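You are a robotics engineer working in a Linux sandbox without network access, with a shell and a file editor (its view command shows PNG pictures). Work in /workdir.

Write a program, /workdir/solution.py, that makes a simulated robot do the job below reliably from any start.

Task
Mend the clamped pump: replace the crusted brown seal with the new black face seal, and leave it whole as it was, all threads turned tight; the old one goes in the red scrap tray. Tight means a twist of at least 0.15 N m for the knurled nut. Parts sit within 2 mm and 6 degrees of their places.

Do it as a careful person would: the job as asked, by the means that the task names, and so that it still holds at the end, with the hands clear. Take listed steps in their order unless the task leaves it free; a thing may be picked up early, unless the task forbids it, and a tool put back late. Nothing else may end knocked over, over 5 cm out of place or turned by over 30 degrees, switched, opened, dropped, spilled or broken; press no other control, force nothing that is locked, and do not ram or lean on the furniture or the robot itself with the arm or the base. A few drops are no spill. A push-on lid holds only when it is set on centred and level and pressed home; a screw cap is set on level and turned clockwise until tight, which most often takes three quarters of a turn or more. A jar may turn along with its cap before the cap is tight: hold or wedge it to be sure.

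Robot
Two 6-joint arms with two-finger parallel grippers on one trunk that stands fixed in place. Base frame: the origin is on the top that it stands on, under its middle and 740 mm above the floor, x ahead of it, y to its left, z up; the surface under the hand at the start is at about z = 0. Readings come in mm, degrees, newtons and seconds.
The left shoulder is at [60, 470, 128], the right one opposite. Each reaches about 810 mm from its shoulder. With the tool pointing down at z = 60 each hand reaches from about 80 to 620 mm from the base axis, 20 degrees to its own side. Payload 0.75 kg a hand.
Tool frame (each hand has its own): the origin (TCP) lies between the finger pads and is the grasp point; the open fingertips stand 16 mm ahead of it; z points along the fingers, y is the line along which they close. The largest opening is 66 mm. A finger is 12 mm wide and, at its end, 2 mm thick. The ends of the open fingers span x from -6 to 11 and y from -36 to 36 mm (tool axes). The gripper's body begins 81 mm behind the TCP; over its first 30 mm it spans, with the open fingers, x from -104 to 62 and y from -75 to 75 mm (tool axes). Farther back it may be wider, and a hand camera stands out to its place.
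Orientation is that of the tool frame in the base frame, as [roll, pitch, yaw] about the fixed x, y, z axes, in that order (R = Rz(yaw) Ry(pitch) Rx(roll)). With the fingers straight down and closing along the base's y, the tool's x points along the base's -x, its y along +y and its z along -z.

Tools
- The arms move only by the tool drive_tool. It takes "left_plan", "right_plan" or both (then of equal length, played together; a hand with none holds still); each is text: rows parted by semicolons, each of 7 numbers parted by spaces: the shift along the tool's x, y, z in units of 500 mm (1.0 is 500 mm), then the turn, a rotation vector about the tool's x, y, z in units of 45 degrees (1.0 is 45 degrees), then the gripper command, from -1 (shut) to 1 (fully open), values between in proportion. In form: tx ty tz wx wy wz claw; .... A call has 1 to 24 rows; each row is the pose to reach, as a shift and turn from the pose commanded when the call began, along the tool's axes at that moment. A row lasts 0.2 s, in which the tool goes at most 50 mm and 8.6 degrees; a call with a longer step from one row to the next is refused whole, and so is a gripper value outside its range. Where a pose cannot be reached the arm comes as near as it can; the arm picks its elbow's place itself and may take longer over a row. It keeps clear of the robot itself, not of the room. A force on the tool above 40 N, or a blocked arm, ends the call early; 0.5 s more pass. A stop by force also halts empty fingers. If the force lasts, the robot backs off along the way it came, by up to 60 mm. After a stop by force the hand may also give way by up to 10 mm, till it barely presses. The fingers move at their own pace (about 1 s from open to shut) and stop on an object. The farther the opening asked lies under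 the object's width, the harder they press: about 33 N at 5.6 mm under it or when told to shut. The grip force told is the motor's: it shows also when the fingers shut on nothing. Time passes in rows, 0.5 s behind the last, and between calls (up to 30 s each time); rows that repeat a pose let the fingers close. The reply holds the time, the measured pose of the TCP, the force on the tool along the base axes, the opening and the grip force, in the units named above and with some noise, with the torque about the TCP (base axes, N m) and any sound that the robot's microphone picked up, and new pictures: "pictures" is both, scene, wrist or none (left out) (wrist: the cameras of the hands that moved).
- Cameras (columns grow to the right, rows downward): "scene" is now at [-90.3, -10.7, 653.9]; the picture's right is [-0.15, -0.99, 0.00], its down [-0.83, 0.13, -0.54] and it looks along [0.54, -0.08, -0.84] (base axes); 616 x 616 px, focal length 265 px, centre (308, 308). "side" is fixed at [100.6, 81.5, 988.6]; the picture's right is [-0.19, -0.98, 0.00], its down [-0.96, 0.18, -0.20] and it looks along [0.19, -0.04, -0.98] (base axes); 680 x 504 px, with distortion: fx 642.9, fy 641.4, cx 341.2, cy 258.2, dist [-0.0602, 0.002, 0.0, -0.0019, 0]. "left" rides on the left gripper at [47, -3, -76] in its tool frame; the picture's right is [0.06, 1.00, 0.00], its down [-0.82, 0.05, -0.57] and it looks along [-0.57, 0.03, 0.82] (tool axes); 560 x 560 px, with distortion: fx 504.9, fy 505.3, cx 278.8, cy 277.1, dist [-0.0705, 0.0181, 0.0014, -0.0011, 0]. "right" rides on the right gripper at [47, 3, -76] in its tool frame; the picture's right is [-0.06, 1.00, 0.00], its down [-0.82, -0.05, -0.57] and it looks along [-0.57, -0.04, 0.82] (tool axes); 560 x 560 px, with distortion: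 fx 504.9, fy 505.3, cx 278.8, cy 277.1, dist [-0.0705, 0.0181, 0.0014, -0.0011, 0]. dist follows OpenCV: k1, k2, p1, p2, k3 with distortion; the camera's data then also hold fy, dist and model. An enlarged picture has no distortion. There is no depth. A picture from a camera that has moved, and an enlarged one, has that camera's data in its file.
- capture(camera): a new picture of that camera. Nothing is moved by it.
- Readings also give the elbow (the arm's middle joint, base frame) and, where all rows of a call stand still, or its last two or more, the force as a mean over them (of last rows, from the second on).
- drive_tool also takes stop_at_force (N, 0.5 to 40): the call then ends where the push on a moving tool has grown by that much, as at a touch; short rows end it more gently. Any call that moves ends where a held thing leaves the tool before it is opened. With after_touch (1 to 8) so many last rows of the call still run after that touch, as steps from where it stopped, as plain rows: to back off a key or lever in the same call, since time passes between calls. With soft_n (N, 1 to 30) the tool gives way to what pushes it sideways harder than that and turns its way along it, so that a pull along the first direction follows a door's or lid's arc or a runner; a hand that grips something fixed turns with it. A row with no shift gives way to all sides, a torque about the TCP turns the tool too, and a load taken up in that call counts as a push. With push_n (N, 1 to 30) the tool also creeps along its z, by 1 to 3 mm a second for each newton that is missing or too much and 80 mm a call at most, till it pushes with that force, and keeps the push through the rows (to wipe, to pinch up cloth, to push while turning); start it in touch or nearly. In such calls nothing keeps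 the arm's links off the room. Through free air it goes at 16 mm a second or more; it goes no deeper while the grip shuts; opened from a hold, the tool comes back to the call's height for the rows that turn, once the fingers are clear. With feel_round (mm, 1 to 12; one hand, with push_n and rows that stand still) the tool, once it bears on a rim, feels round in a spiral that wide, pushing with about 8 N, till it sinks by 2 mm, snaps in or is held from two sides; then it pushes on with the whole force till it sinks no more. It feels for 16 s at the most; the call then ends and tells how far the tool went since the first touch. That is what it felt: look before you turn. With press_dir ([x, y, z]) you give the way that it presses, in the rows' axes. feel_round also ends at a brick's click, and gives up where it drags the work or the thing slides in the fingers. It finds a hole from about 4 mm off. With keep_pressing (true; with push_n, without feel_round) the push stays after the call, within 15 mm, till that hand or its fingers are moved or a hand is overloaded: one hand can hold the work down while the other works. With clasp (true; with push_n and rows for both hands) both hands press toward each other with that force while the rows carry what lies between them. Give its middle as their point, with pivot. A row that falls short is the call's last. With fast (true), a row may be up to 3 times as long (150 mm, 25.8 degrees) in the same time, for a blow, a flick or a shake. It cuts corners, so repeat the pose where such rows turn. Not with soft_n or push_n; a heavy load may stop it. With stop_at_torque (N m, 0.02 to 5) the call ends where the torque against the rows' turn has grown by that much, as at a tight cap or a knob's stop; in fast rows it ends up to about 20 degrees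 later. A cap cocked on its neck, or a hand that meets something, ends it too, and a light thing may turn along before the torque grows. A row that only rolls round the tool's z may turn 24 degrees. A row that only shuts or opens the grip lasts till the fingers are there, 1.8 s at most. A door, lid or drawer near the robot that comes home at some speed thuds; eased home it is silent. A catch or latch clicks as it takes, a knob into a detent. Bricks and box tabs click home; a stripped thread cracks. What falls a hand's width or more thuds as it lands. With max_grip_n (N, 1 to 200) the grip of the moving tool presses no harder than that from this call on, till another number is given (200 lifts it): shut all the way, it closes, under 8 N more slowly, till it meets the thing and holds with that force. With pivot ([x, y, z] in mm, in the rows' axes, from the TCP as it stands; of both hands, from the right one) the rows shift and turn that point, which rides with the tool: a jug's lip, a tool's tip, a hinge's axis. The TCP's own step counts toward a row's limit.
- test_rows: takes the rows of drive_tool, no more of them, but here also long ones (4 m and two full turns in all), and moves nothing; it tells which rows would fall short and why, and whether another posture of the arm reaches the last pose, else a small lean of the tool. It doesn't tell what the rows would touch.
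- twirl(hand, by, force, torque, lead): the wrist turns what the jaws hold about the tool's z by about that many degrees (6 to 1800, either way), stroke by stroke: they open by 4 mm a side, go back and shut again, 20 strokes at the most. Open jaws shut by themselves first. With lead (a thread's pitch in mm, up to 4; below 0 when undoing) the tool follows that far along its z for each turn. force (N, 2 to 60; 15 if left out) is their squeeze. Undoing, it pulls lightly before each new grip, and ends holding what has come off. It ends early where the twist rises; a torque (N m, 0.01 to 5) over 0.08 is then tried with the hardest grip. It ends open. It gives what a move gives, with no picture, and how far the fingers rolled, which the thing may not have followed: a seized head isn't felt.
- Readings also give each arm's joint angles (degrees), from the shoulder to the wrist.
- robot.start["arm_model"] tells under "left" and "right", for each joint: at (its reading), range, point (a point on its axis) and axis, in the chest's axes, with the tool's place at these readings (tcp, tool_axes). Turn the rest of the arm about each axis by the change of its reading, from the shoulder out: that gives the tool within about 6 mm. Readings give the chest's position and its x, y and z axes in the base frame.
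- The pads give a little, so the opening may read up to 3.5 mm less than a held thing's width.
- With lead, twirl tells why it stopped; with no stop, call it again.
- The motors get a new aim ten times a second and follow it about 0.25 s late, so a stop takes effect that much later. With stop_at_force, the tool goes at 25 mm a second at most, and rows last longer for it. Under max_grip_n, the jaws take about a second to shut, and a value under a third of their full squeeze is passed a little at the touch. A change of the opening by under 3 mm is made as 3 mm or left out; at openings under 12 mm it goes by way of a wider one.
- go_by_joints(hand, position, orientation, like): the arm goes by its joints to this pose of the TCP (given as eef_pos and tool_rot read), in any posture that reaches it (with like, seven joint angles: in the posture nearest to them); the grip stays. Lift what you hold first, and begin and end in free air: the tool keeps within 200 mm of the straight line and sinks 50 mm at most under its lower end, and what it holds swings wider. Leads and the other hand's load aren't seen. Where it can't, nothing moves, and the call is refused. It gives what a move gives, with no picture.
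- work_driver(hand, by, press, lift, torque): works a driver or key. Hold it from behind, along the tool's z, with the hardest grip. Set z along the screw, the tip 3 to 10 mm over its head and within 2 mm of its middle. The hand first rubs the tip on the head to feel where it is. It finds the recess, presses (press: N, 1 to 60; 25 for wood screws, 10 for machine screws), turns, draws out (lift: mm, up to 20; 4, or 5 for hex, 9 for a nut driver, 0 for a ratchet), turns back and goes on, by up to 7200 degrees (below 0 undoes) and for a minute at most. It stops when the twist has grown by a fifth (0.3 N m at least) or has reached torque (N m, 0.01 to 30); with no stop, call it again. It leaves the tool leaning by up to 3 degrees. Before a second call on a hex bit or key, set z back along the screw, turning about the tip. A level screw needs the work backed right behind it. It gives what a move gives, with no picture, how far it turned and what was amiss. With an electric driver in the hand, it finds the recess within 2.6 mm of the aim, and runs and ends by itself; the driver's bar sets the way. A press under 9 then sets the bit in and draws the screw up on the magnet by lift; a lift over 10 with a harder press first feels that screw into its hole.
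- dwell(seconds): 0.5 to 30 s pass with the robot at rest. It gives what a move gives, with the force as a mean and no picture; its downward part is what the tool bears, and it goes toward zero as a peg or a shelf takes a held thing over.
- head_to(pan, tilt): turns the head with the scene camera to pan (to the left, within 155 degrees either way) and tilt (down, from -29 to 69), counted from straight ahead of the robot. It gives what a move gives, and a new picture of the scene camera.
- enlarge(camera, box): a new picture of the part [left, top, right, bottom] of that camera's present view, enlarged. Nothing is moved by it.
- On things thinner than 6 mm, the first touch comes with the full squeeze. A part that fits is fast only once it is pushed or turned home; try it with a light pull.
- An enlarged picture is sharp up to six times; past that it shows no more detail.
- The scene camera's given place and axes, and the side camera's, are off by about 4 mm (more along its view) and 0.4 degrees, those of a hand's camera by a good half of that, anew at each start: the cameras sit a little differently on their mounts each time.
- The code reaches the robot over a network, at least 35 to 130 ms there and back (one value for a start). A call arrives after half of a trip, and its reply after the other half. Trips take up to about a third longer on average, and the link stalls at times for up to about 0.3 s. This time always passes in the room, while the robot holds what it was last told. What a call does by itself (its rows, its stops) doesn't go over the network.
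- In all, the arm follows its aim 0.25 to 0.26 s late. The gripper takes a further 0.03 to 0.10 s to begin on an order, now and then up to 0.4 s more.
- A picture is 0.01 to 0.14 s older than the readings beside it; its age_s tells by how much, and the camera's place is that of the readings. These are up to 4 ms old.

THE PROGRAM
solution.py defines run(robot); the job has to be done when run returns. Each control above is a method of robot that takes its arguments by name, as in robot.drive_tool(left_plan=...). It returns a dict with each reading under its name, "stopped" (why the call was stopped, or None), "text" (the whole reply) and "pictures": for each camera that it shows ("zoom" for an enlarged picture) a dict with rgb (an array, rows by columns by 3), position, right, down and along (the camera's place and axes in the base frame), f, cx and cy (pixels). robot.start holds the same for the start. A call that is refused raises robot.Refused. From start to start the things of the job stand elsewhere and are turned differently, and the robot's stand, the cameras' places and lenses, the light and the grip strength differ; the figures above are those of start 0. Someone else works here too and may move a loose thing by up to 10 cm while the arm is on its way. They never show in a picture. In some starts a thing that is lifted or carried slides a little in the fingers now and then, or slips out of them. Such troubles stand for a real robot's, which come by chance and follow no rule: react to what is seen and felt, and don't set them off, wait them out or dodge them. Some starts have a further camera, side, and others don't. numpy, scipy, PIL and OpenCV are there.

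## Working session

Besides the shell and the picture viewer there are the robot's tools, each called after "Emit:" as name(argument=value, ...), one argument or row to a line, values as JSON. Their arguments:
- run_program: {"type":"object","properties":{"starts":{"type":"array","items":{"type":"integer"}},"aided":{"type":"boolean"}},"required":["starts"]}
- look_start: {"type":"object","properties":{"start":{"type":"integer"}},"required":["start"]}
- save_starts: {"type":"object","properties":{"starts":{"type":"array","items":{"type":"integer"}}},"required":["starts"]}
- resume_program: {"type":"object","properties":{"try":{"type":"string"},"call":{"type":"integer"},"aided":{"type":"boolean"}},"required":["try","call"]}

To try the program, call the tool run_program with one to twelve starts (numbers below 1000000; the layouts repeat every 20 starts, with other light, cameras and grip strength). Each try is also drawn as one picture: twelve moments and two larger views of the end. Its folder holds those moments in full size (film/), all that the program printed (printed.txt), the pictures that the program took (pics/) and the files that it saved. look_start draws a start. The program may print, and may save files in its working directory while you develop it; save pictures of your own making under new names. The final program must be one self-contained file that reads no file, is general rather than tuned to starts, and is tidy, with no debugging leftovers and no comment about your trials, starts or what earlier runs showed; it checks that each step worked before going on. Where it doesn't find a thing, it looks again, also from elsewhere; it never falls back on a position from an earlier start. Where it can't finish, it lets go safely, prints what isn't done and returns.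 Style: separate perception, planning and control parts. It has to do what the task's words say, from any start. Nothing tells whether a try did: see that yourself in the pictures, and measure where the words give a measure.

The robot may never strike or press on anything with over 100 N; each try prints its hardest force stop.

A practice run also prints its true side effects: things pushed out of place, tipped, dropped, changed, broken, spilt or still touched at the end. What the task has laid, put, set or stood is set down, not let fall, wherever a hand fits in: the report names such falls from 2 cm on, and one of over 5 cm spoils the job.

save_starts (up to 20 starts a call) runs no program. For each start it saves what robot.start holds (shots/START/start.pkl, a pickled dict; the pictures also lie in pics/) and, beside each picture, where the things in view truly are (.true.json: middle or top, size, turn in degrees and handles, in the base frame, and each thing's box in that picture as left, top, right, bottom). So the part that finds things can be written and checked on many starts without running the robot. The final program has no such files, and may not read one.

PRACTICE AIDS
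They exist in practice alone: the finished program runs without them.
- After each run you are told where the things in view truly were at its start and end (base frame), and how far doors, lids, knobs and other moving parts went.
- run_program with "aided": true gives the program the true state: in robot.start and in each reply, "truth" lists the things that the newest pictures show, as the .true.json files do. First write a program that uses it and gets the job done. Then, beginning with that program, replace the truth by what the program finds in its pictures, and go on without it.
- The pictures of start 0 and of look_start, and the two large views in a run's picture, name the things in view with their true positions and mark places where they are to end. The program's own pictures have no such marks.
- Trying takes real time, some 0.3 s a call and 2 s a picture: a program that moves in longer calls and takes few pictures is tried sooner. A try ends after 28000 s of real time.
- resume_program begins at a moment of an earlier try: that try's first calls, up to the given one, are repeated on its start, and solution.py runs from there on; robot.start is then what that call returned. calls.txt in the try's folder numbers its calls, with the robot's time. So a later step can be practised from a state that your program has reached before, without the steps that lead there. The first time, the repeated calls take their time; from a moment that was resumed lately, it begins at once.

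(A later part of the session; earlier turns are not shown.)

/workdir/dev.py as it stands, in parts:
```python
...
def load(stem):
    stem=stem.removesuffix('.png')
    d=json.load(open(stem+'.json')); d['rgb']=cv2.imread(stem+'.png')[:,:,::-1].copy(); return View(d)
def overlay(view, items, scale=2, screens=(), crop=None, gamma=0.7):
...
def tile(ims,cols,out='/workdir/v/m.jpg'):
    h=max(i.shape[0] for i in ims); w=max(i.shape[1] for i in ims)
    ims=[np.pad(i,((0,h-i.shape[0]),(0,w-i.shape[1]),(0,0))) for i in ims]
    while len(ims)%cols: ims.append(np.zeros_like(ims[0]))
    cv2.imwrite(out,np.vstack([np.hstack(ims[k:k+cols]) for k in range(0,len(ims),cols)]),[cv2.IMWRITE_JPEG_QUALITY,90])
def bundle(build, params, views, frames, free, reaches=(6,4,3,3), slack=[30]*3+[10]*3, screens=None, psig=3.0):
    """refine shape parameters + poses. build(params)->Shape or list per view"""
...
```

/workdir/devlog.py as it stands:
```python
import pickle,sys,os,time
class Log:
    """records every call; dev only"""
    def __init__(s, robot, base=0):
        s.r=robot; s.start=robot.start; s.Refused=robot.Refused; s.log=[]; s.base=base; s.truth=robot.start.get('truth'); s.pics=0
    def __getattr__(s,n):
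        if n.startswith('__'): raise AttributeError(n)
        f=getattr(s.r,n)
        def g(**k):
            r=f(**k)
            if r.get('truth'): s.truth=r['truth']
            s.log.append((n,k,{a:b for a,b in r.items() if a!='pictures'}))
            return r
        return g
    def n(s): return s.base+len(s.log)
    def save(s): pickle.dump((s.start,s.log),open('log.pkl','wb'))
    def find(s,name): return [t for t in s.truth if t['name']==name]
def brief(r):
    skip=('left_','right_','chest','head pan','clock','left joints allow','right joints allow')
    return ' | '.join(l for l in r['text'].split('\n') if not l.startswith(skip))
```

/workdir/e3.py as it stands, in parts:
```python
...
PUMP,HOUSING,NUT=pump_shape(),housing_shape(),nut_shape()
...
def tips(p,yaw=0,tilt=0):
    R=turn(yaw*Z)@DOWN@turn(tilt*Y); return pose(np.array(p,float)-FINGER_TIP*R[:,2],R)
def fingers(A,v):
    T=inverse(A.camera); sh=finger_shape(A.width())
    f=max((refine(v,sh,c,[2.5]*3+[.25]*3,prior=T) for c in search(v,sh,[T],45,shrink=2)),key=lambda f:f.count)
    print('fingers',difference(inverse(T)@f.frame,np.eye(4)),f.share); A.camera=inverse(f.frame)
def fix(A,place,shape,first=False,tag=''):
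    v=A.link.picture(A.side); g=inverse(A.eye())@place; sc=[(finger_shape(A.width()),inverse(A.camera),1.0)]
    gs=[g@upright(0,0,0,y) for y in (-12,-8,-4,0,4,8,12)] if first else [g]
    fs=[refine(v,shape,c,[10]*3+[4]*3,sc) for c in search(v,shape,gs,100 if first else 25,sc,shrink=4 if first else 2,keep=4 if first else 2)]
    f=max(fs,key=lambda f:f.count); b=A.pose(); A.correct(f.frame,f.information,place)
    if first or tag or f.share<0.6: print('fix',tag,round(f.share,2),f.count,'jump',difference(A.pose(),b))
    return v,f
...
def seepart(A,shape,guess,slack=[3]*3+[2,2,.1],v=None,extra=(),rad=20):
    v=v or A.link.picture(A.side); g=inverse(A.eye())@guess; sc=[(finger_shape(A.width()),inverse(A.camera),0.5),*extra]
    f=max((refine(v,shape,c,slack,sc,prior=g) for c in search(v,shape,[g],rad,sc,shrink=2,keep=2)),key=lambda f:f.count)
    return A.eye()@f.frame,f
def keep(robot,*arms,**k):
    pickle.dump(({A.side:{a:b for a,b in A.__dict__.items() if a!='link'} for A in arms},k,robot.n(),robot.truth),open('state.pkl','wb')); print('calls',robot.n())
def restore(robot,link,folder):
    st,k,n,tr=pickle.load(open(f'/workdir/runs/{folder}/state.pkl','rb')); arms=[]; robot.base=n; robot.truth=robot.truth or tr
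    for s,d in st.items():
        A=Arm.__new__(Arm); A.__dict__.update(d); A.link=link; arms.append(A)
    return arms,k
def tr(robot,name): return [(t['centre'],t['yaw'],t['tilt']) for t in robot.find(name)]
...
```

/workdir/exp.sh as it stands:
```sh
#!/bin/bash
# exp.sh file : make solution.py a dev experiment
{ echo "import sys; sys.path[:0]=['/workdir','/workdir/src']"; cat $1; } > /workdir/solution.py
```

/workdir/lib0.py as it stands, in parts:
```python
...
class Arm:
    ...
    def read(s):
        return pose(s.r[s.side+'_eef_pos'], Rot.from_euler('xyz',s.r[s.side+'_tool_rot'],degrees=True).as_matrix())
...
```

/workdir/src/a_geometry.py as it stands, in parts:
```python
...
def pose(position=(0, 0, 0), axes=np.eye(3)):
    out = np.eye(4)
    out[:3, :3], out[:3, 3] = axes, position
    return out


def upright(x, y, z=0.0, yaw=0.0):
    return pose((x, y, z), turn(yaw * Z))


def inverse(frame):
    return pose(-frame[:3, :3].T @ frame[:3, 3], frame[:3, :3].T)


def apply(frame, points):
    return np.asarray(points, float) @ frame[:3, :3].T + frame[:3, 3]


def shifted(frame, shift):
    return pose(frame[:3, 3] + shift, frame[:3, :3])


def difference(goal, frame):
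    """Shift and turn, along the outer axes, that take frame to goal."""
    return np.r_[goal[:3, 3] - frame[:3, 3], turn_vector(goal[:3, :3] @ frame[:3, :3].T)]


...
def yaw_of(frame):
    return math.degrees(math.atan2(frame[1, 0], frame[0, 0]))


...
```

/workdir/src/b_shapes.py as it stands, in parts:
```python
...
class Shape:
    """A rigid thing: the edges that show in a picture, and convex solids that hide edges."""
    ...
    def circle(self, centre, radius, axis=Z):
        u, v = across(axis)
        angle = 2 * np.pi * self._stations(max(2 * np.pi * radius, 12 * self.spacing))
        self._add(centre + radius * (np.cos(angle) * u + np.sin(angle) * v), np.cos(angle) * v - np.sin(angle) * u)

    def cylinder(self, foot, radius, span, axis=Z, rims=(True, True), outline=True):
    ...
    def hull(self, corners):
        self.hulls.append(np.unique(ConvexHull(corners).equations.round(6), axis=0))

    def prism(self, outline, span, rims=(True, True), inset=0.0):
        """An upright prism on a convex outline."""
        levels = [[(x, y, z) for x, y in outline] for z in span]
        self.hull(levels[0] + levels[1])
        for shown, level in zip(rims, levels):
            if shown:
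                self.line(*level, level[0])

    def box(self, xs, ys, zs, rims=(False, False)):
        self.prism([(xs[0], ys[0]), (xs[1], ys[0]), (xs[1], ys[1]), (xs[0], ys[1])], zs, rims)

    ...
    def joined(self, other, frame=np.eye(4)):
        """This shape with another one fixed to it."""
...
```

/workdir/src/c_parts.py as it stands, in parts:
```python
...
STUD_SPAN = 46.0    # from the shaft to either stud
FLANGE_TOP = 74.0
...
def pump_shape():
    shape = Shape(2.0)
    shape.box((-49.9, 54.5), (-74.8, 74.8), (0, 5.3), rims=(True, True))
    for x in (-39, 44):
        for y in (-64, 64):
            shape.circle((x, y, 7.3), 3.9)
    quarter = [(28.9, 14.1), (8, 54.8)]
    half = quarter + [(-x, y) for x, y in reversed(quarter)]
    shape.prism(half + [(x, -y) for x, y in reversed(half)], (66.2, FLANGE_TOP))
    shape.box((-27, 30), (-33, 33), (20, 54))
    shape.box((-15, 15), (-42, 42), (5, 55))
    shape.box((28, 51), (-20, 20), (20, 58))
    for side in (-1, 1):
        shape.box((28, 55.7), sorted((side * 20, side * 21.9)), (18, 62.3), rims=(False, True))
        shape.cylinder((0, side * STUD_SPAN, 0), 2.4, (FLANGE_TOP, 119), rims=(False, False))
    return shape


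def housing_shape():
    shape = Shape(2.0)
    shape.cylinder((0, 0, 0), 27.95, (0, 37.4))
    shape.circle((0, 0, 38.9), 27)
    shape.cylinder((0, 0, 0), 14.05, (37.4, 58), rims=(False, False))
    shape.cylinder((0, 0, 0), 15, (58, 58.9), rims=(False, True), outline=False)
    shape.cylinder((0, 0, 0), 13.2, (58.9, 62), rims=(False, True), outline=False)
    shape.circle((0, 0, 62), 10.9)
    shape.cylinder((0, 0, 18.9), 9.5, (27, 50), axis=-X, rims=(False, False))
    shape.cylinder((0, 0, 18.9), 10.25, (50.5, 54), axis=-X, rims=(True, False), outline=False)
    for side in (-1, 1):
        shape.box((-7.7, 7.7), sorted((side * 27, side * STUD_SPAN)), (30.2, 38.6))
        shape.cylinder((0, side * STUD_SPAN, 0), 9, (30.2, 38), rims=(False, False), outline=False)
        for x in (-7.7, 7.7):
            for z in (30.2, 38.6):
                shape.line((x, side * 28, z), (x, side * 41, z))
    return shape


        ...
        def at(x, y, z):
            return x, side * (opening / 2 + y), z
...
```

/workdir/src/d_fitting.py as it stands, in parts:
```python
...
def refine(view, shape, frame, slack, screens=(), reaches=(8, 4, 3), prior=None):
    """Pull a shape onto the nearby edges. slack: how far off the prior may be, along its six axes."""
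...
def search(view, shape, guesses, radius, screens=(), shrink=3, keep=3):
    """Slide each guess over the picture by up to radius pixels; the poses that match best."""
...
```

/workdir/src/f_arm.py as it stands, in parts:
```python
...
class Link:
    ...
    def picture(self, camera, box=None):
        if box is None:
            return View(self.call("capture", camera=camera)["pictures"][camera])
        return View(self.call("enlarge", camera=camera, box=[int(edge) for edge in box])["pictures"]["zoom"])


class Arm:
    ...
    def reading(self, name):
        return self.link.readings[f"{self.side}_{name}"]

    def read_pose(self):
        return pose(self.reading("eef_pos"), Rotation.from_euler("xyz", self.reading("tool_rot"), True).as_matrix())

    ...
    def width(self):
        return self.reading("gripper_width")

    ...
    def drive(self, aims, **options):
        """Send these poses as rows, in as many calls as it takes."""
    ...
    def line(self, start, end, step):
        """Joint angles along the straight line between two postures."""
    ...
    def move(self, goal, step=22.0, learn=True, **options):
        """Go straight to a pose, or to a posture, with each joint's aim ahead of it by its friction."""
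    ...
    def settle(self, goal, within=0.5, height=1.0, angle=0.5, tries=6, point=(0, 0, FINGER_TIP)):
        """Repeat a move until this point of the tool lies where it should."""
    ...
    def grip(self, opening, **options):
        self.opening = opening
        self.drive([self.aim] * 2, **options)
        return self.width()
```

View /workdir/v/m.jpg

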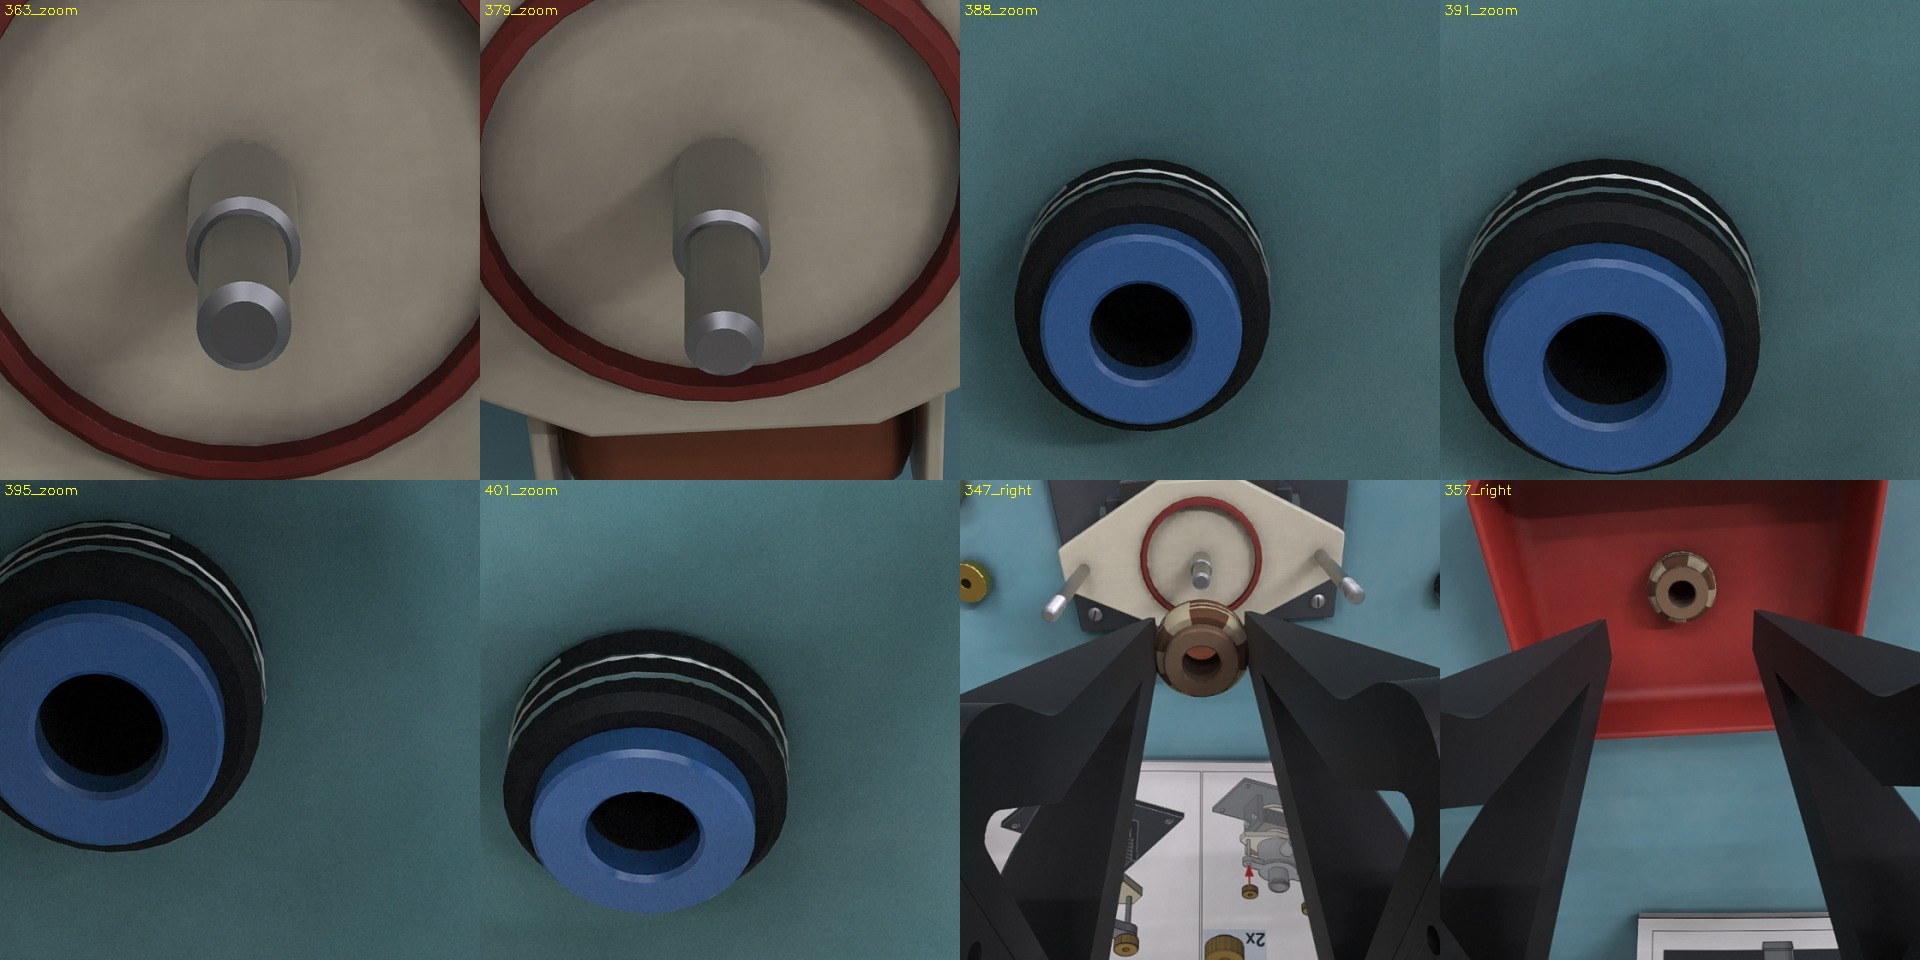

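```bash
cd /workdir && cat > ba5.py <<'E'
from dev import *
from c_parts import *
import pickle
place=upright(285,-50)
PUMP=pump_shape()
def locate(v,shape,place):
    g=inverse(v.reported)@place
    gs=[g@upright(0,0,0,y) for y in (-12,-8,-4,0,4,8,12)]
    return max((refine(v,shape,c,[10]*3+[4]*3) for c in search(v,shape,gs,100,shrink=4,keep=4)),key=lambda f:f.count)
R='runs/013_start4/pics/'
views=[load(R+n) for n in ['362_right','367_right','372_right','378_right']]
frames=[locate(v,PUMP,place).frame for v in views]
zs=[load(R+n) for n in ['363_zoom','368_zoom','374_zoom','379_zoom']]
def build(p):
    s=Shape(1.0)
    s.box((p['x0'],p['x1']),(-p['py'],p['py']),(0,p['pz']),rims=(False,True))
    for x in (p['s0'],p['s1']):
        for y in (-p['sy'],p['sy']): s.circle((x,y,7.3),3.9)
    quarter = [(p['fx'], p['fy']), (p['gx'], p['gy'])]
    half = quarter + [(-x, y) for x, y in reversed(quarter)]
    s.prism(half + [(x, -y) for x, y in reversed(half)], (66.2, FLANGE_TOP),rims=(False,True))
    s.box((-27, 30), (-33, 33), (20, 54)); s.box((-15, 15), (-42, 42), (5, 55)); s.box((28, 51), (-20, 20), (20, 58))
    for side in (-1, 1):
        s.box((28, p['cx']), sorted((side * 20, side * 21.9)), (18, p['cz']), rims=(False, True))
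        s.cylinder((0, side * STUD_SPAN, 0), p['sr'], (FLANGE_TOP, 119), rims=(False, False))
        s.circle((0,side*46,p['sz']),2.0)
    s.cylinder((0,0,0),p['r1'],(74,p['z1']),rims=(False,True))
    s.cylinder((0,0,0),p['r2'],(p['z1']+1,p['z2']),rims=(False,True))
    s.circle((0,0,p['z3']),p['r3'])
    s.circle((0,0,p['gz']),p['go']); s.circle((0,0,p['gz2']),p['gi'])
    return s
p=dict(x0=-49.9,x1=54.5,py=74.8,pz=5.3,s0=-39,s1=44,sy=64,fx=28.9,fy=14.1,gx=8,gy=54.8,cx=55.7,cz=62.3,sr=2.4,sz=121.5,r1=4,z1=85.3,r2=3,z2=96,r3=2.2,z3=97,gz=75.8,go=23.4,gi=20.7,gz2=75.8)
R2='runs/011_start4/pics/'
p,fr=bundle(build,p,views+zs,frames+frames,list(p),reaches=(12,8,6,4,3,3),slack=[[30]*3+[10]*3]*4+[[.1]*3+[.03]*3]*4)
tile([overlay(v,[(build(p),f)],scale=1) for v,f in zip(views+zs,fr)],4)
E
python ba5.py
```

```text
shares [0.75 0.83 0.85 0.69 0.83 0.83 0.77 0.57]
x0=-49.67(0.08) x1=54.49(0.18) py=74.44(0.16) pz=7.11(0.36) s0=-38.83(0.11) s1=44.54(0.13) sy=64.34(0.07) fx=29.06(0.02) fy=14.11(0.05) gx=8.14(0.05) gy=54.96(0.06) cx=55.84(0.14) cz=63.10(0.10) sr=2.39(0.02) sz=122.62(0.14) r1=3.96(0.01) z1=87.16(0.06) r2=3.00(0.01) z2=98.46(0.08) r3=2.49(0.03) z3=98.38(0.10) gz=76.93(0.04) go=23.44(0.02) gi=20.68(0.01) gz2=75.75(0.04)
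```

View /workdir/v/m.jpg

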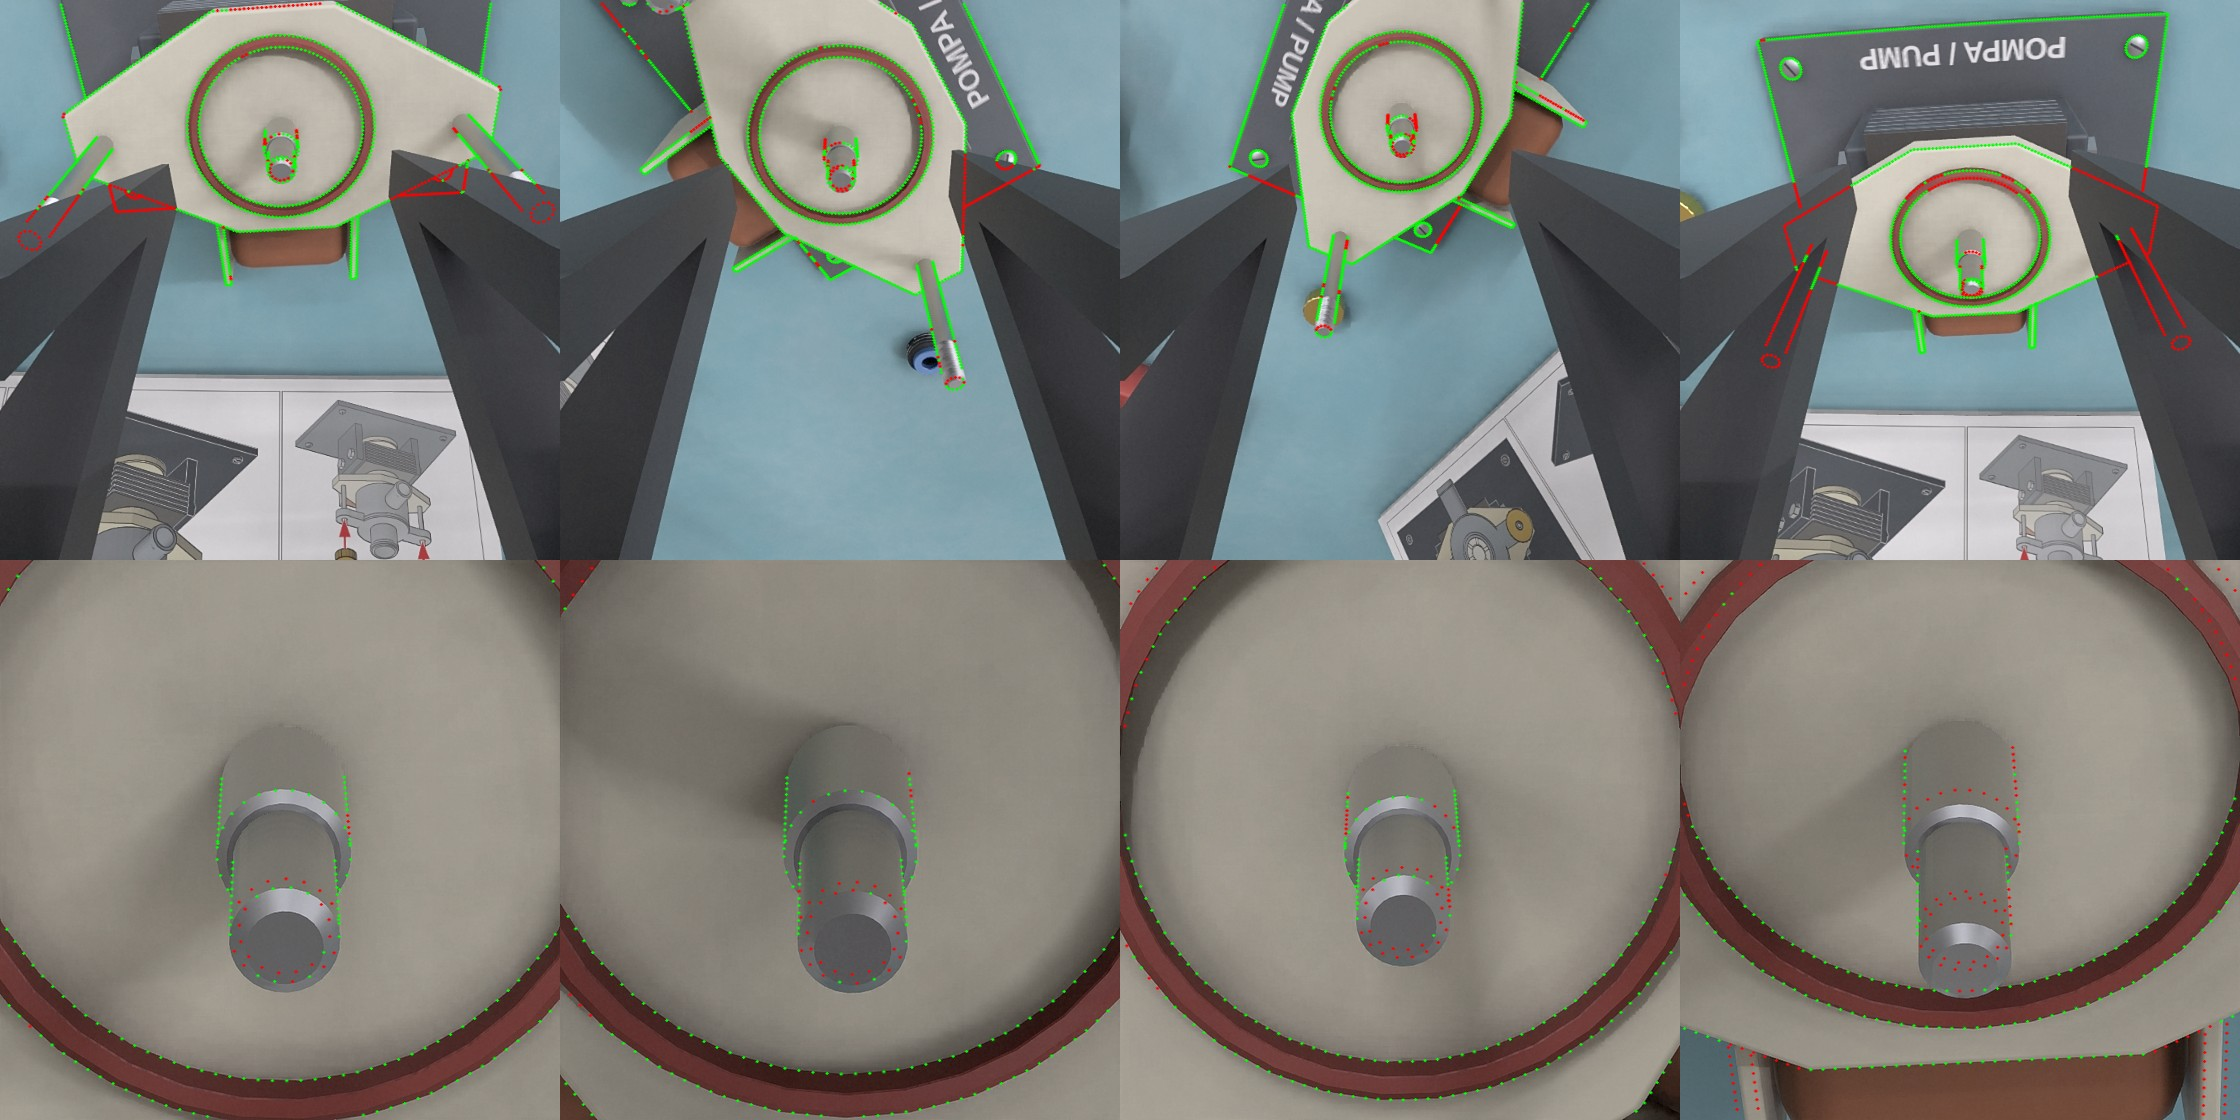

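```bash
cd /workdir && sed -i 's/z2=96,r3=2.2,z3=97/z2=100,r3=2.0,z3=101.2/; s/z1=85.3/z1=87/' ba5.py && python ba5.py && cat > ba6.py <<'E'
from dev import *
from c_parts import *
R='runs/013_start4/pics/'
def build(p):
    s=Shape(0.5)
    s.cylinder((0,0,0),p['r0'],(p['z0'],p['z1']),rims=(True,True),outline=False)
    s.cylinder((0,0,0),p['r1'],(p['z2'],p['z3']),rims=(True,True),outline=False)
    s.circle((0,0,12),p['r2'])
    return s
p=dict(r0=11,z0=0.7,z1=7,r1=8,z2=9,z3=11.6,r2=4.3)
vs=[load(R+n) for n in ['387_left','390_left','394_left','397_left','400_left']]
zs=[load(R+n) for n in ['388_zoom','391_zoom','395_zoom','398_zoom','401_zoom']]
fr=[]
for v,z in zip(vs,zs):
    g=inverse(v.reported)@upright(323,94); sh=build(p)
    f=max((refine(v,sh,c,[10]*3+[3,3,.1]) for c in search(v,sh,[g],80,shrink=2,keep=4)),key=lambda f:f.count)
    fr.append(refine(z,sh,f.frame,[3]*3+[3,3,.1],reaches=(20,12,8)).frame)
p,fr=bundle(build,p,zs,fr,[k for k in p if k!='r0'],reaches=(12,8,6,4,3,3),slack=[10]*3+[1,1,.1])
tile([overlay(v,[(build(p),f)],scale=1) for v,f in zip(zs,fr)],3)
E
python ba6.py
```

```text
shares [0.77 0.85 0.86 0.71 0.96 0.93 0.86 0.56]
x0=-49.88(0.08) x1=54.64(0.18) py=74.74(0.16) pz=6.56(0.36) s0=-39.06(0.10) s1=44.46(0.14) sy=64.40(0.07) fx=29.05(0.02) fy=14.14(0.05) gx=8.14(0.05) gy=55.04(0.06) cx=55.76(0.14) cz=63.09(0.10) sr=2.38(0.02) sz=122.76(0.14) r1=3.97(0.01) z1=87.06(0.06) r2=3.00(0.01) z2=99.72(0.05) r3=2.10(0.01) z3=100.68(0.05) gz=76.89(0.04) go=23.45(0.01) gi=20.71(0.01) gz2=75.65(0.04)
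shares [0.87 0.8  0.81 0.84 0.72]
z0=1.14(0.03) z1=7.17(0.02) r1=8.28(0.00) z2=9.51(0.02) z3=12.02(0.02) r2=4.20(0.00)
```

View /workdir/v/m.jpg

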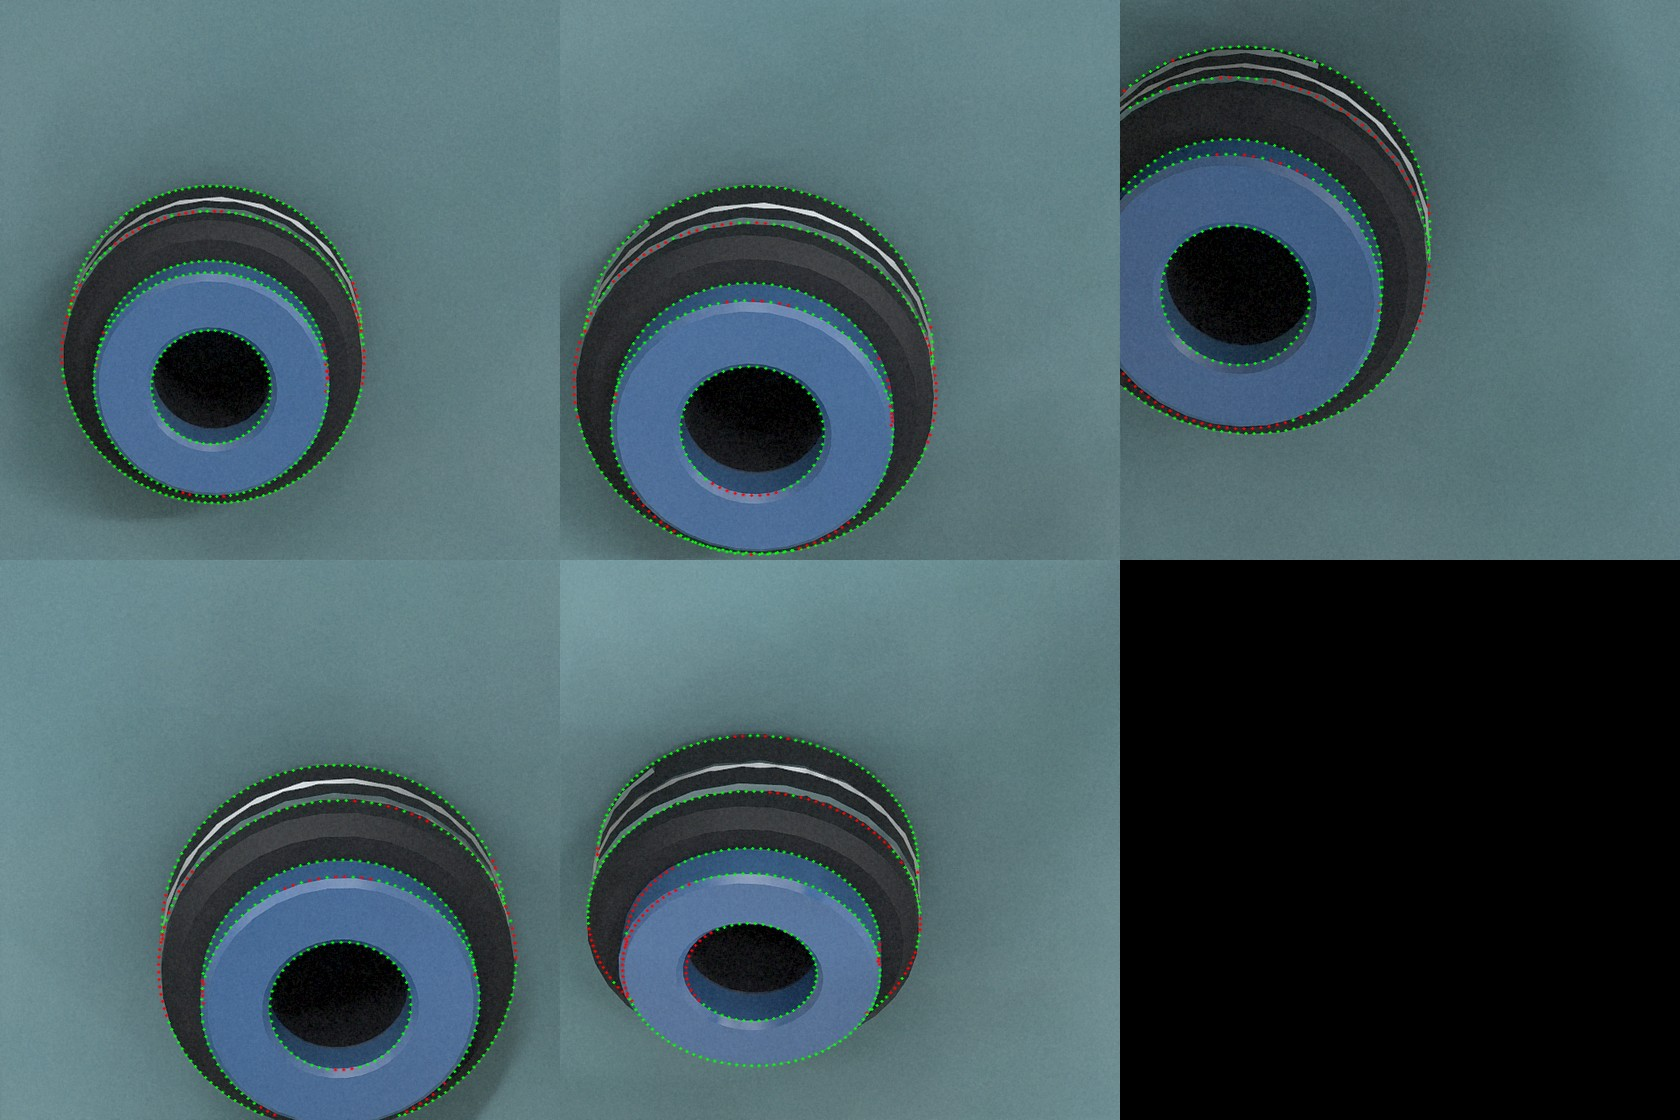

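```bash
cd /workdir && python - <<'E'
s=open('src/c_parts.py').read()
s=s.replace("(66.2, FLANGE_TOP))","(66.2, 73.5))").replace("quarter = [(28.9, 14.1), (8, 54.8)]","quarter = [(29, 14.1), (8.1, 54.9)]")
s=s.replace('''def housing_shape():''','''def bore_shape():
    """What the housing covers: the gasket and the shaft."""
    shape = Shape(1.5)
    shape.circle((0, 0, 76.2), 23.45)
    shape.circle((0, 0, 75.0), 20.7)
    shape.cylinder((0, 0, 0), 4, (FLANGE_TOP, 86.3), rims=(False, True))
    shape.cylinder((0, 0, 0), 3, (87, 99))
    shape.circle((0, 0, 100), 2.1)
    return shape


def seal_shape():
    shape = Shape(1.0)
    shape.cylinder((0, 0, 0), 11, (0.7, 6.8), outline=False)
    shape.cylinder((0, 0, 0), 8.28, (9.1, 11.6), outline=False)
    shape.circle((0, 0, 11.6), 4.2)
    return shape


def impeller_shape():
    shape = Shape(1.0)
    shape.cylinder((0, 0, 0), 19.1, (0, 1.8), rims=(False, True), outline=False)
    shape.cylinder((0, 0, 0), 6, (1.8, 20), rims=(False, True), outline=False)
    for angle in range(30, 360, 60):
        vane = upright(0, 0, 0, angle)
        shape.hull(apply(vane, [(x, y, z) for x in (6, 18.5) for y in (-1.05, 1.05) for z in (1.8, 11.7)]))
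        for y in (-1.05, 1.05):
            shape.line(*apply(vane, [(7, y, 11.7), (18.5, y, 11.7)]))
    return shape


def housing_shape():''')
open('src/c_parts.py','w').write(s)
E
cat >> e0.py <<'E'
SEAL,IMP,BORE=seal_shape(),impeller_shape(),bore_shape()
OPEN=PUMP.joined(BORE); BODY=PUMP.joined(HOUSING,upright(0,0,74))
def pick(A,shape,at,h,op,yaw=0,tilt=0,grip=200):
    A.grip(op); p=at[:3,3]
    A.move(tips(p+(h+35)*Z,yaw,tilt)); 
    T,f=seepart(A,shape,at,[4,4,2,1,1,3],rad=40); print('  seen',T[:3,3],round(yaw_of(T),1),round(f.share,2))
    A.settle(tips(T[:3,3]+(h+16)*Z,yaw,tilt)); T,f=seepart(A,shape,T,[2,2,2,1,1,2]); print('  seen',T[:3,3],round(yaw_of(T),1),round(f.share,2))
    g=tips(T[:3,3]+h*Z,yaw,tilt); A.move(g,step=5); A.settle(g); held=inverse(A.pose())@T; w=A.grip(0,max_grip_n=grip)
    A.move(shifted(g,30*Z),step=8); T,f=seepart(A,shape,A.pose()@held,[1.5,1.5,1.5,2,2,2]); h2=inverse(A.pose())@T
    print('  held',w,h2[:3,3],difference(h2,held),round(f.share,2)); return h2
def lower(A,held,goal,name,robot,steps,dz=-2):
    for i in range(steps):
        r=A.drive([shifted(A.aim,dz*Z)]*3); print('  ',i,'lead',difference(A.aim,A.read_pose())[:3],'part',difference(A.pose()@held,goal),A.reading('force'),A.width(),tr(robot,name),brief(r))
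E
cat > e3m.py <<'E'
def main(robot,link):
    (B,A),k=restore(robot,link,'013_start4'); place,spots,sg,s=k['place'],k['spots'],k['sg'],k['s']
    A.move(tips(s+60*Z)); A.grip(40); fingers(A,link.picture(A.side))
    held=pick(A,SEAL,upright(*s),2,34)
    spot=upright(160,40); A.move(tips(s+140*Z)); A.move(tips([200,70,140])); A.move(shifted(spot,20*Z)@inverse(held)@upright(0,0,0,0)); g=spot@inverse(held); A.move(g,step=4); A.grip(34); A.move(shifted(g,40*Z))
    print(tr(robot,'black face seal'))
    A.move(tips([200,70,170])); A.move(tips([200,330,200])); A,B=B,A
    A.move(tips([160,-60,150])); A.move(tips([160,40,80]))
    held=pick(A,SEAL,spot,2,34)
    A.move(tips([170,20,135])); goal=place@upright(0,0,74); at=lambda z: shifted(goal,z*Z)@inverse(held)
    A.move(at(50)); A.move(at(34)); fix(A,place,OPEN,tag='s'); T,f=seepart(A,SEAL,A.pose()@held,[1.5,1.5,1.5,2,2,2]); held=inverse(A.pose())@T
    print(A.settle(at(30))); link.picture(A.side)
    A.move(at(10),step=3); print(difference(A.pose()@held,goal)); lower(A,held,goal,'black face seal',robot,14)
    link.picture(A.side); A.move(A.pose(),learn=False); A.grip(32); A.move(tips(apply(place,[0,0,110])),step=6); T,f=seepart(A,SEAL,goal); print(T[:3,3],f.share,tr(robot,'black face seal'))
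    A.move(tips(apply(place,[0,0,140]))); A.move(tips(spots[3]+140*Z))
    held=pick(A,IMP,upright(*spots[3]),13.3,24)
    A.move(tips(spots[3]+140*Z)); goal=place@upright(0,0,86)
    A.move(at(40)); A.move(at(22)); fix(A,place,OPEN,tag='s'); T,f=seepart(A,IMP,A.pose()@held,[1.5,1.5,1.5,2,2,2]); held=inverse(A.pose())@T
    print(A.settle(at(18))); link.picture(A.side)
    A.move(at(8),step=3); print(difference(A.pose()@held,goal)); lower(A,held,goal,'pump impeller',robot,20)
    link.picture(A.side); A.move(A.pose(),learn=False); A.grip(24); A.move(tips(apply(place,[0,0,120])),step=6); T,f=seepart(A,IMP,goal); print(T[:3,3],f.share,tr(robot,'pump impeller'))
    keep(robot,A,B,place=place,spots=spots,sg=sg,s=s)
E
cat e0.py e3m.py > e3.py; ./exp.sh e3.py
```

```text
(no output)
```

Emit:
resume_program(
  try="013_start4",
  call=353,
  aided=true,
)

```text
start 4: the program ran to its end; ended at 720 s after 126 calls; force stops 0; side effects: none; picture: runs/014_start4/film.png
truly, at the start (base frame, mm): black face seal middle [323.0, 94.0, 6.0], turned -141.0 degrees; pump housing middle [272.0, -50.0, 105.0], turned -90.0 degrees; pump impeller middle [285.0, -50.0, 96.0], turned -90.0 degrees; knurled nut middle [285.0, -4.0, 118.0], turned -90.0 degrees; knurled nut middle [285.0, -96.0, 118.0], turned -90.0 degrees; scrap top [225.0, -330.0, 4.0], turned -90.0 degrees; leaflet middle [536.0, -167.0, 133.0], turned -94.0 degrees; red scrap tray middle [225.0, -330.0, 14.0], turned -90.0 degrees; hose clip middle [575.0, 510.0, 6.0], turned -20.0 degrees; pipe elbow middle [615.0, 370.0, 24.0], turned -60.0 degrees
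truly, at the end (base frame, mm): black face seal middle [285.0, -50.0, 80.0], turned -141.0 degrees; pump housing middle [141.0, -140.0, 31.0], turned -90.0 degrees; pump impeller middle [285.0, -50.0, 96.0], turned -90.0 degrees; knurled nut middle [304.0, -181.0, 6.0], turned -100.0 degrees; knurled nut middle [254.0, -179.0, 6.0], turned -95.0 degrees; crusted brown seal middle [222.0, -330.0, 10.0], turned -90.0 degrees; scrap top [225.0, -330.0, 4.0], turned -90.0 degrees; leaflet middle [536.0, -167.0, 133.0], turned -94.0 degrees; red scrap tray middle [225.0, -330.0, 14.0], turned -90.0 degrees
0.0, 100.0], -90.0, 1)] 
   2 lead [ 2.38  1.03 12.38] part [-0.06  0.26  3.51  0.1  -0.05  0.07] [2.4, 4.7, 1.5] 11.5 [([285.0, -50.0, 99.0], -90.0, 1)] 
   3 lead [ 2.48  0.93 10.88] part [-0.16  0.4   3.03  0.18 -0.06  0.07] [3.6, 5.4, 2.9] 11.5 [([285.0, -50.0, 98.0], -90.0, 1)] 
   4 lead [2.48 0.93 9.78] part [-0.15  0.4   2.13  0.2  -0.07  0.07] [4.1, 6.4, 8.4] 11.5 [([285.0, -50.0, 98.0], -90.0, 1)] 
   5 lead [2.38 1.03 7.88] part [ 0.01  0.4   2.07  0.36 -0.18  0.07] [5.1, 5.8, 9.1] 11.5 [([285.0, -50.0, 98.0], -90.0, 0)] 
   6 lead [2.38 1.03 5.88] part [ 0.05  0.45  2.09  0.47 -0.28  0.08] [3.0, 4.9, 10.1] 11.5 [([285.0, -50.0, 97.0], -90.0, 0)] 
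   7 lead [2.38 1.03 3.98] part [ 0.12  0.6   2.04  0.73 -0.41  0.08] [2.3, 4.5, 11.7] 11.5 [([285.0, -50.0, 97.0], -90.0, 0)] 
   8 lead [2.38 1.13 2.08] part [ 0.17  0.55  1.95  0.85 -0.53  0.08] [2.3, 2.9, 13.1] 11.5 [([285.0, -50.0, 97.0], -90.0, 0)] 
   9 lead [2.38 1.13 0.08] part [ 0.19  0.64  1.98  1.04 -0.58  0.08] [1.4, 2.8, 16.1] 11.5 [([285.0, -50.0, 97.0], -90.0, 0)] 
   10 lead [ 2.38  1.13 -1.82] part [ 0.25  0.74  1.92  1.2  -0.68  0.08] [1.0, 0.7, 17.1] 11.5 [([285.0, -50.0, 97.0], -90.0, 0)] 
   11 lead [ 2.48  1.13 -3.72] part [ 0.2   0.84  1.86  1.4  -0.8   0.09] [1.3, -0.1, 18.0] 11.5 [([285.0, -50.0, 97.0], -90.0, 0)] 
   12 lead [ 2.48  1.13 -5.72] part [ 0.23  0.94  1.88  1.59 -0.85  0.09] [0.4, -0.2, 19.9] 11.5 [([285.0, -50.0, 97.0], -90.0, 0)] 
   13 lead [ 2.68  1.23 -7.72] part [ 0.07  0.88  1.91  1.66 -0.93  0.1 ] [-2.4, -1.6, 20.7] 11.5 [([285.0, -50.0, 97.0], -90.0, 0)] 
   14 lead [ 2.68  1.43 -9.62] part [ 0.15  0.83  1.85  1.96 -1.08  0.1 ] [-0.7, -0.8, 21.8] 11.5 [([285.0, -50.0, 97.0], -90.0, 0)] 
   15 lead [  2.68   1.43 -11.52] part [ 0.2   0.92  1.8   2.12 -1.19  0.1 ] [-1.2, -1.5, 23.1] 11.5 [([285.0, -50.0, 97.0], -90.0, 0)] 
   16 lead [  2.68   1.53 -12.82] part [ 0.2   0.83  1.1   2.14 -1.2   0.1 ] [-3.3, -5.3, 23.3] 11.5 [([285.0, -50.0, 96.0], -90.0, 0)] heard: snap
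   17 lead [  2.78   1.53 -14.72] part [ 0.11  0.87  1.01  2.21 -1.22  0.18] [-1.6, -4.9, 27.7] 11.5 [([285.0, -50.0, 96.0], -90.0, 0)] 
   18 lead [  2.78   1.53 -16.72] part [ 0.15  0.92  1.03  2.32 -1.33  0.19] [-3.6, -5.6, 29.3] 11.5 [([285.0, -50.0, 96.0], -90.0, 0)] 
   19 lead [  2.68   1.63 -18.62] part [ 0.27  0.87  0.95  2.41 -1.37  0.19] [-3.1, -7.4, 32.1] 11.5 [([285.0, -50.0, 96.0], -90.0, 0)] 
[284.6  -50.09  87.53] 0.8814229249011858 [([285.0, -50.0, 96.0], -90.0, 0)]
calls 479
```

```bash
cd /workdir && cut -c1-210 runs/014_start4/printed.txt | head -34
```

```text
fingers [0.72 0.1  5.31 0.06 0.1  0.2 ] 1.0
  seen [330.14  88.86   6.58] -0.0 0.91
  seen [330.32  89.03   7.31] 0.0 0.94
  held 20.6 [-0.78  0.21 18.91] [-0.68  0.26 -0.03 -0.75 -0.48 -0.02] 0.93
[([153.0, 47.0, 6.0], -141.0, 0)]
  seen [152.02  46.11   2.98] -0.1 0.92
  seen [152.17  46.37   2.66] -0.1 0.92
  held 20.6 [-0.2   0.12 18.89] [-0.4  -0.33 -0.25 -0.66 -0.46 -0.04] 0.93
fix s 0.77 378 jump [ 0.04 -0.14 -0.07 -0.04 -0.06  0.01]
True
[ 0.32  0.53 12.51  0.3  -0.13 -0.06]
   0 lead [1.99 0.66 9.17] part [ 0.36  0.13 11.41  0.32 -0.26  0.02] [3.6, 4.8, 3.3] 20.6 [([286.0, -50.0, 90.0], -141.0, 2)] 
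   1 lead [2.39 0.36 7.77] part [-0.01  0.47 10.83  0.39 -0.33  0.04] [0.6, 2.0, 4.1] 20.6 [([285.0, -50.0, 89.0], -141.0, 2)] 
   2 lead [2.39 0.26 6.17] part [-0.02  0.57 10.43  0.41 -0.34  0.04] [0.7, 2.8, 3.9] 20.4 [([285.0, -50.0, 89.0], -141.0, 2)] 
   3 lead [2.39 0.66 5.67] part [-0.    0.21  8.95  0.47 -0.32  0.05] [-0.4, -0.1, 3.3] 20.4 [([285.0, -50.0, 87.0], -141.0, 2)] 
   4 lead [2.29 0.46 4.47] part [ 0.09  0.41  8.15  0.51 -0.34  0.05] [0.3, 1.3, 4.0] 20.4 [([285.0, -50.0, 87.0], -141.0, 2)] 
   5 lead [2.49 0.36 5.17] part [-0.09  0.58  5.47  0.66 -0.37  0.04] [0.9, 2.3, 4.1] 20.4 [([285.0, -50.0, 84.0], -141.0, 2)] 
   6 lead [2.39 0.56 4.87] part [ 0.02  0.43  3.78  0.77 -0.38  0.03] [0.0, 1.9, 3.3] 20.4 [([285.0, -50.0, 82.0], -141.0, 2)] 
   7 lead [2.39 0.56 3.27] part [ 0.01  0.42  3.38  0.76 -0.38  0.03] [-1.4, -2.2, 3.6] 20.4 [([285.0, -50.0, 82.0], -141.0, 2)] 
   8 lead [2.49 0.56 2.77] part [-0.07  0.47  1.9   0.85 -0.4   0.02] [0.0, 2.5, 10.1] 20.4 [([285.0, -50.0, 80.0], -141.0, 2)] 
   9 lead [2.49 0.46 0.87] part [-0.08  0.56  1.8   0.86 -0.4   0.02] [-1.9, -1.7, 9.9] 20.4 [([285.0, -50.0, 80.0], -141.0, 1)] 
   10 lead [ 2.49  0.46 -0.93] part [-0.08  0.56  1.6   0.87 -0.41  0.02] [1.9, 4.5, 14.5] 20.4 [([285.0, -50.0, 80.0], -141.0, 1)] 
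   11 lead [ 2.49  0.56 -2.93] part [-0.04  0.52  1.63  1.06 -0.53  0.02] [2.5, 2.5, 17.3] 20.4 [([285.0, -50.0, 80.0], -141.0, 1)] 
   12 lead [ 2.49  0.46 -4.93] part [-0.03  0.69  1.66  1.25 -0.58  0.  ] [0.6, 1.4, 17.8] 20.4 [([285.0, -50.0, 80.0], -141.0, 1)] 
   13 lead [ 2.49  0.46 -6.93] part [ 0.    0.73  1.68  1.36 -0.66  0.  ] [-0.8, 0.2, 19.7] 20.4 [([285.0, -50.0, 80.0], -142.0, 1)] 
[284.62 -49.58  76.62] 0.8926829268292683 [([285.0, -50.0, 80.0], -141.0, 0)]
  seen [154.4  -59.91  -0.02] 0.2 0.91
  seen [154.58 -59.71   0.35] 0.3 0.9
  held 11.5 [ 0.38  0.09 29.69] [ 0.33  0.57 -0.52 -0.38  0.65  0.03] 0.85
fix s 0.77 385 jump [-0.12  0.19 -0.14  0.   -0.   -0.01]
True
[-0.01 -0.16  7.08 -0.12  0.08  0.05]
   0 lead [ 2.38  1.13 15.08] part [-0.11  0.09  4.79 -0.01  0.05  0.06] [5.0, 9.2, 1.7] 11.5 [([285.0, -50.0, 100.0], -90.0, 0)] 
   1 lead [ 2.38  0.93 13.28] part [-0.06  0.35  4.61  0.08 -0.04  0.06] [2.8, 5.9, 2.1] 11.5 [([285.0, -50.0, 100.0], -90.0, 1)] 
```

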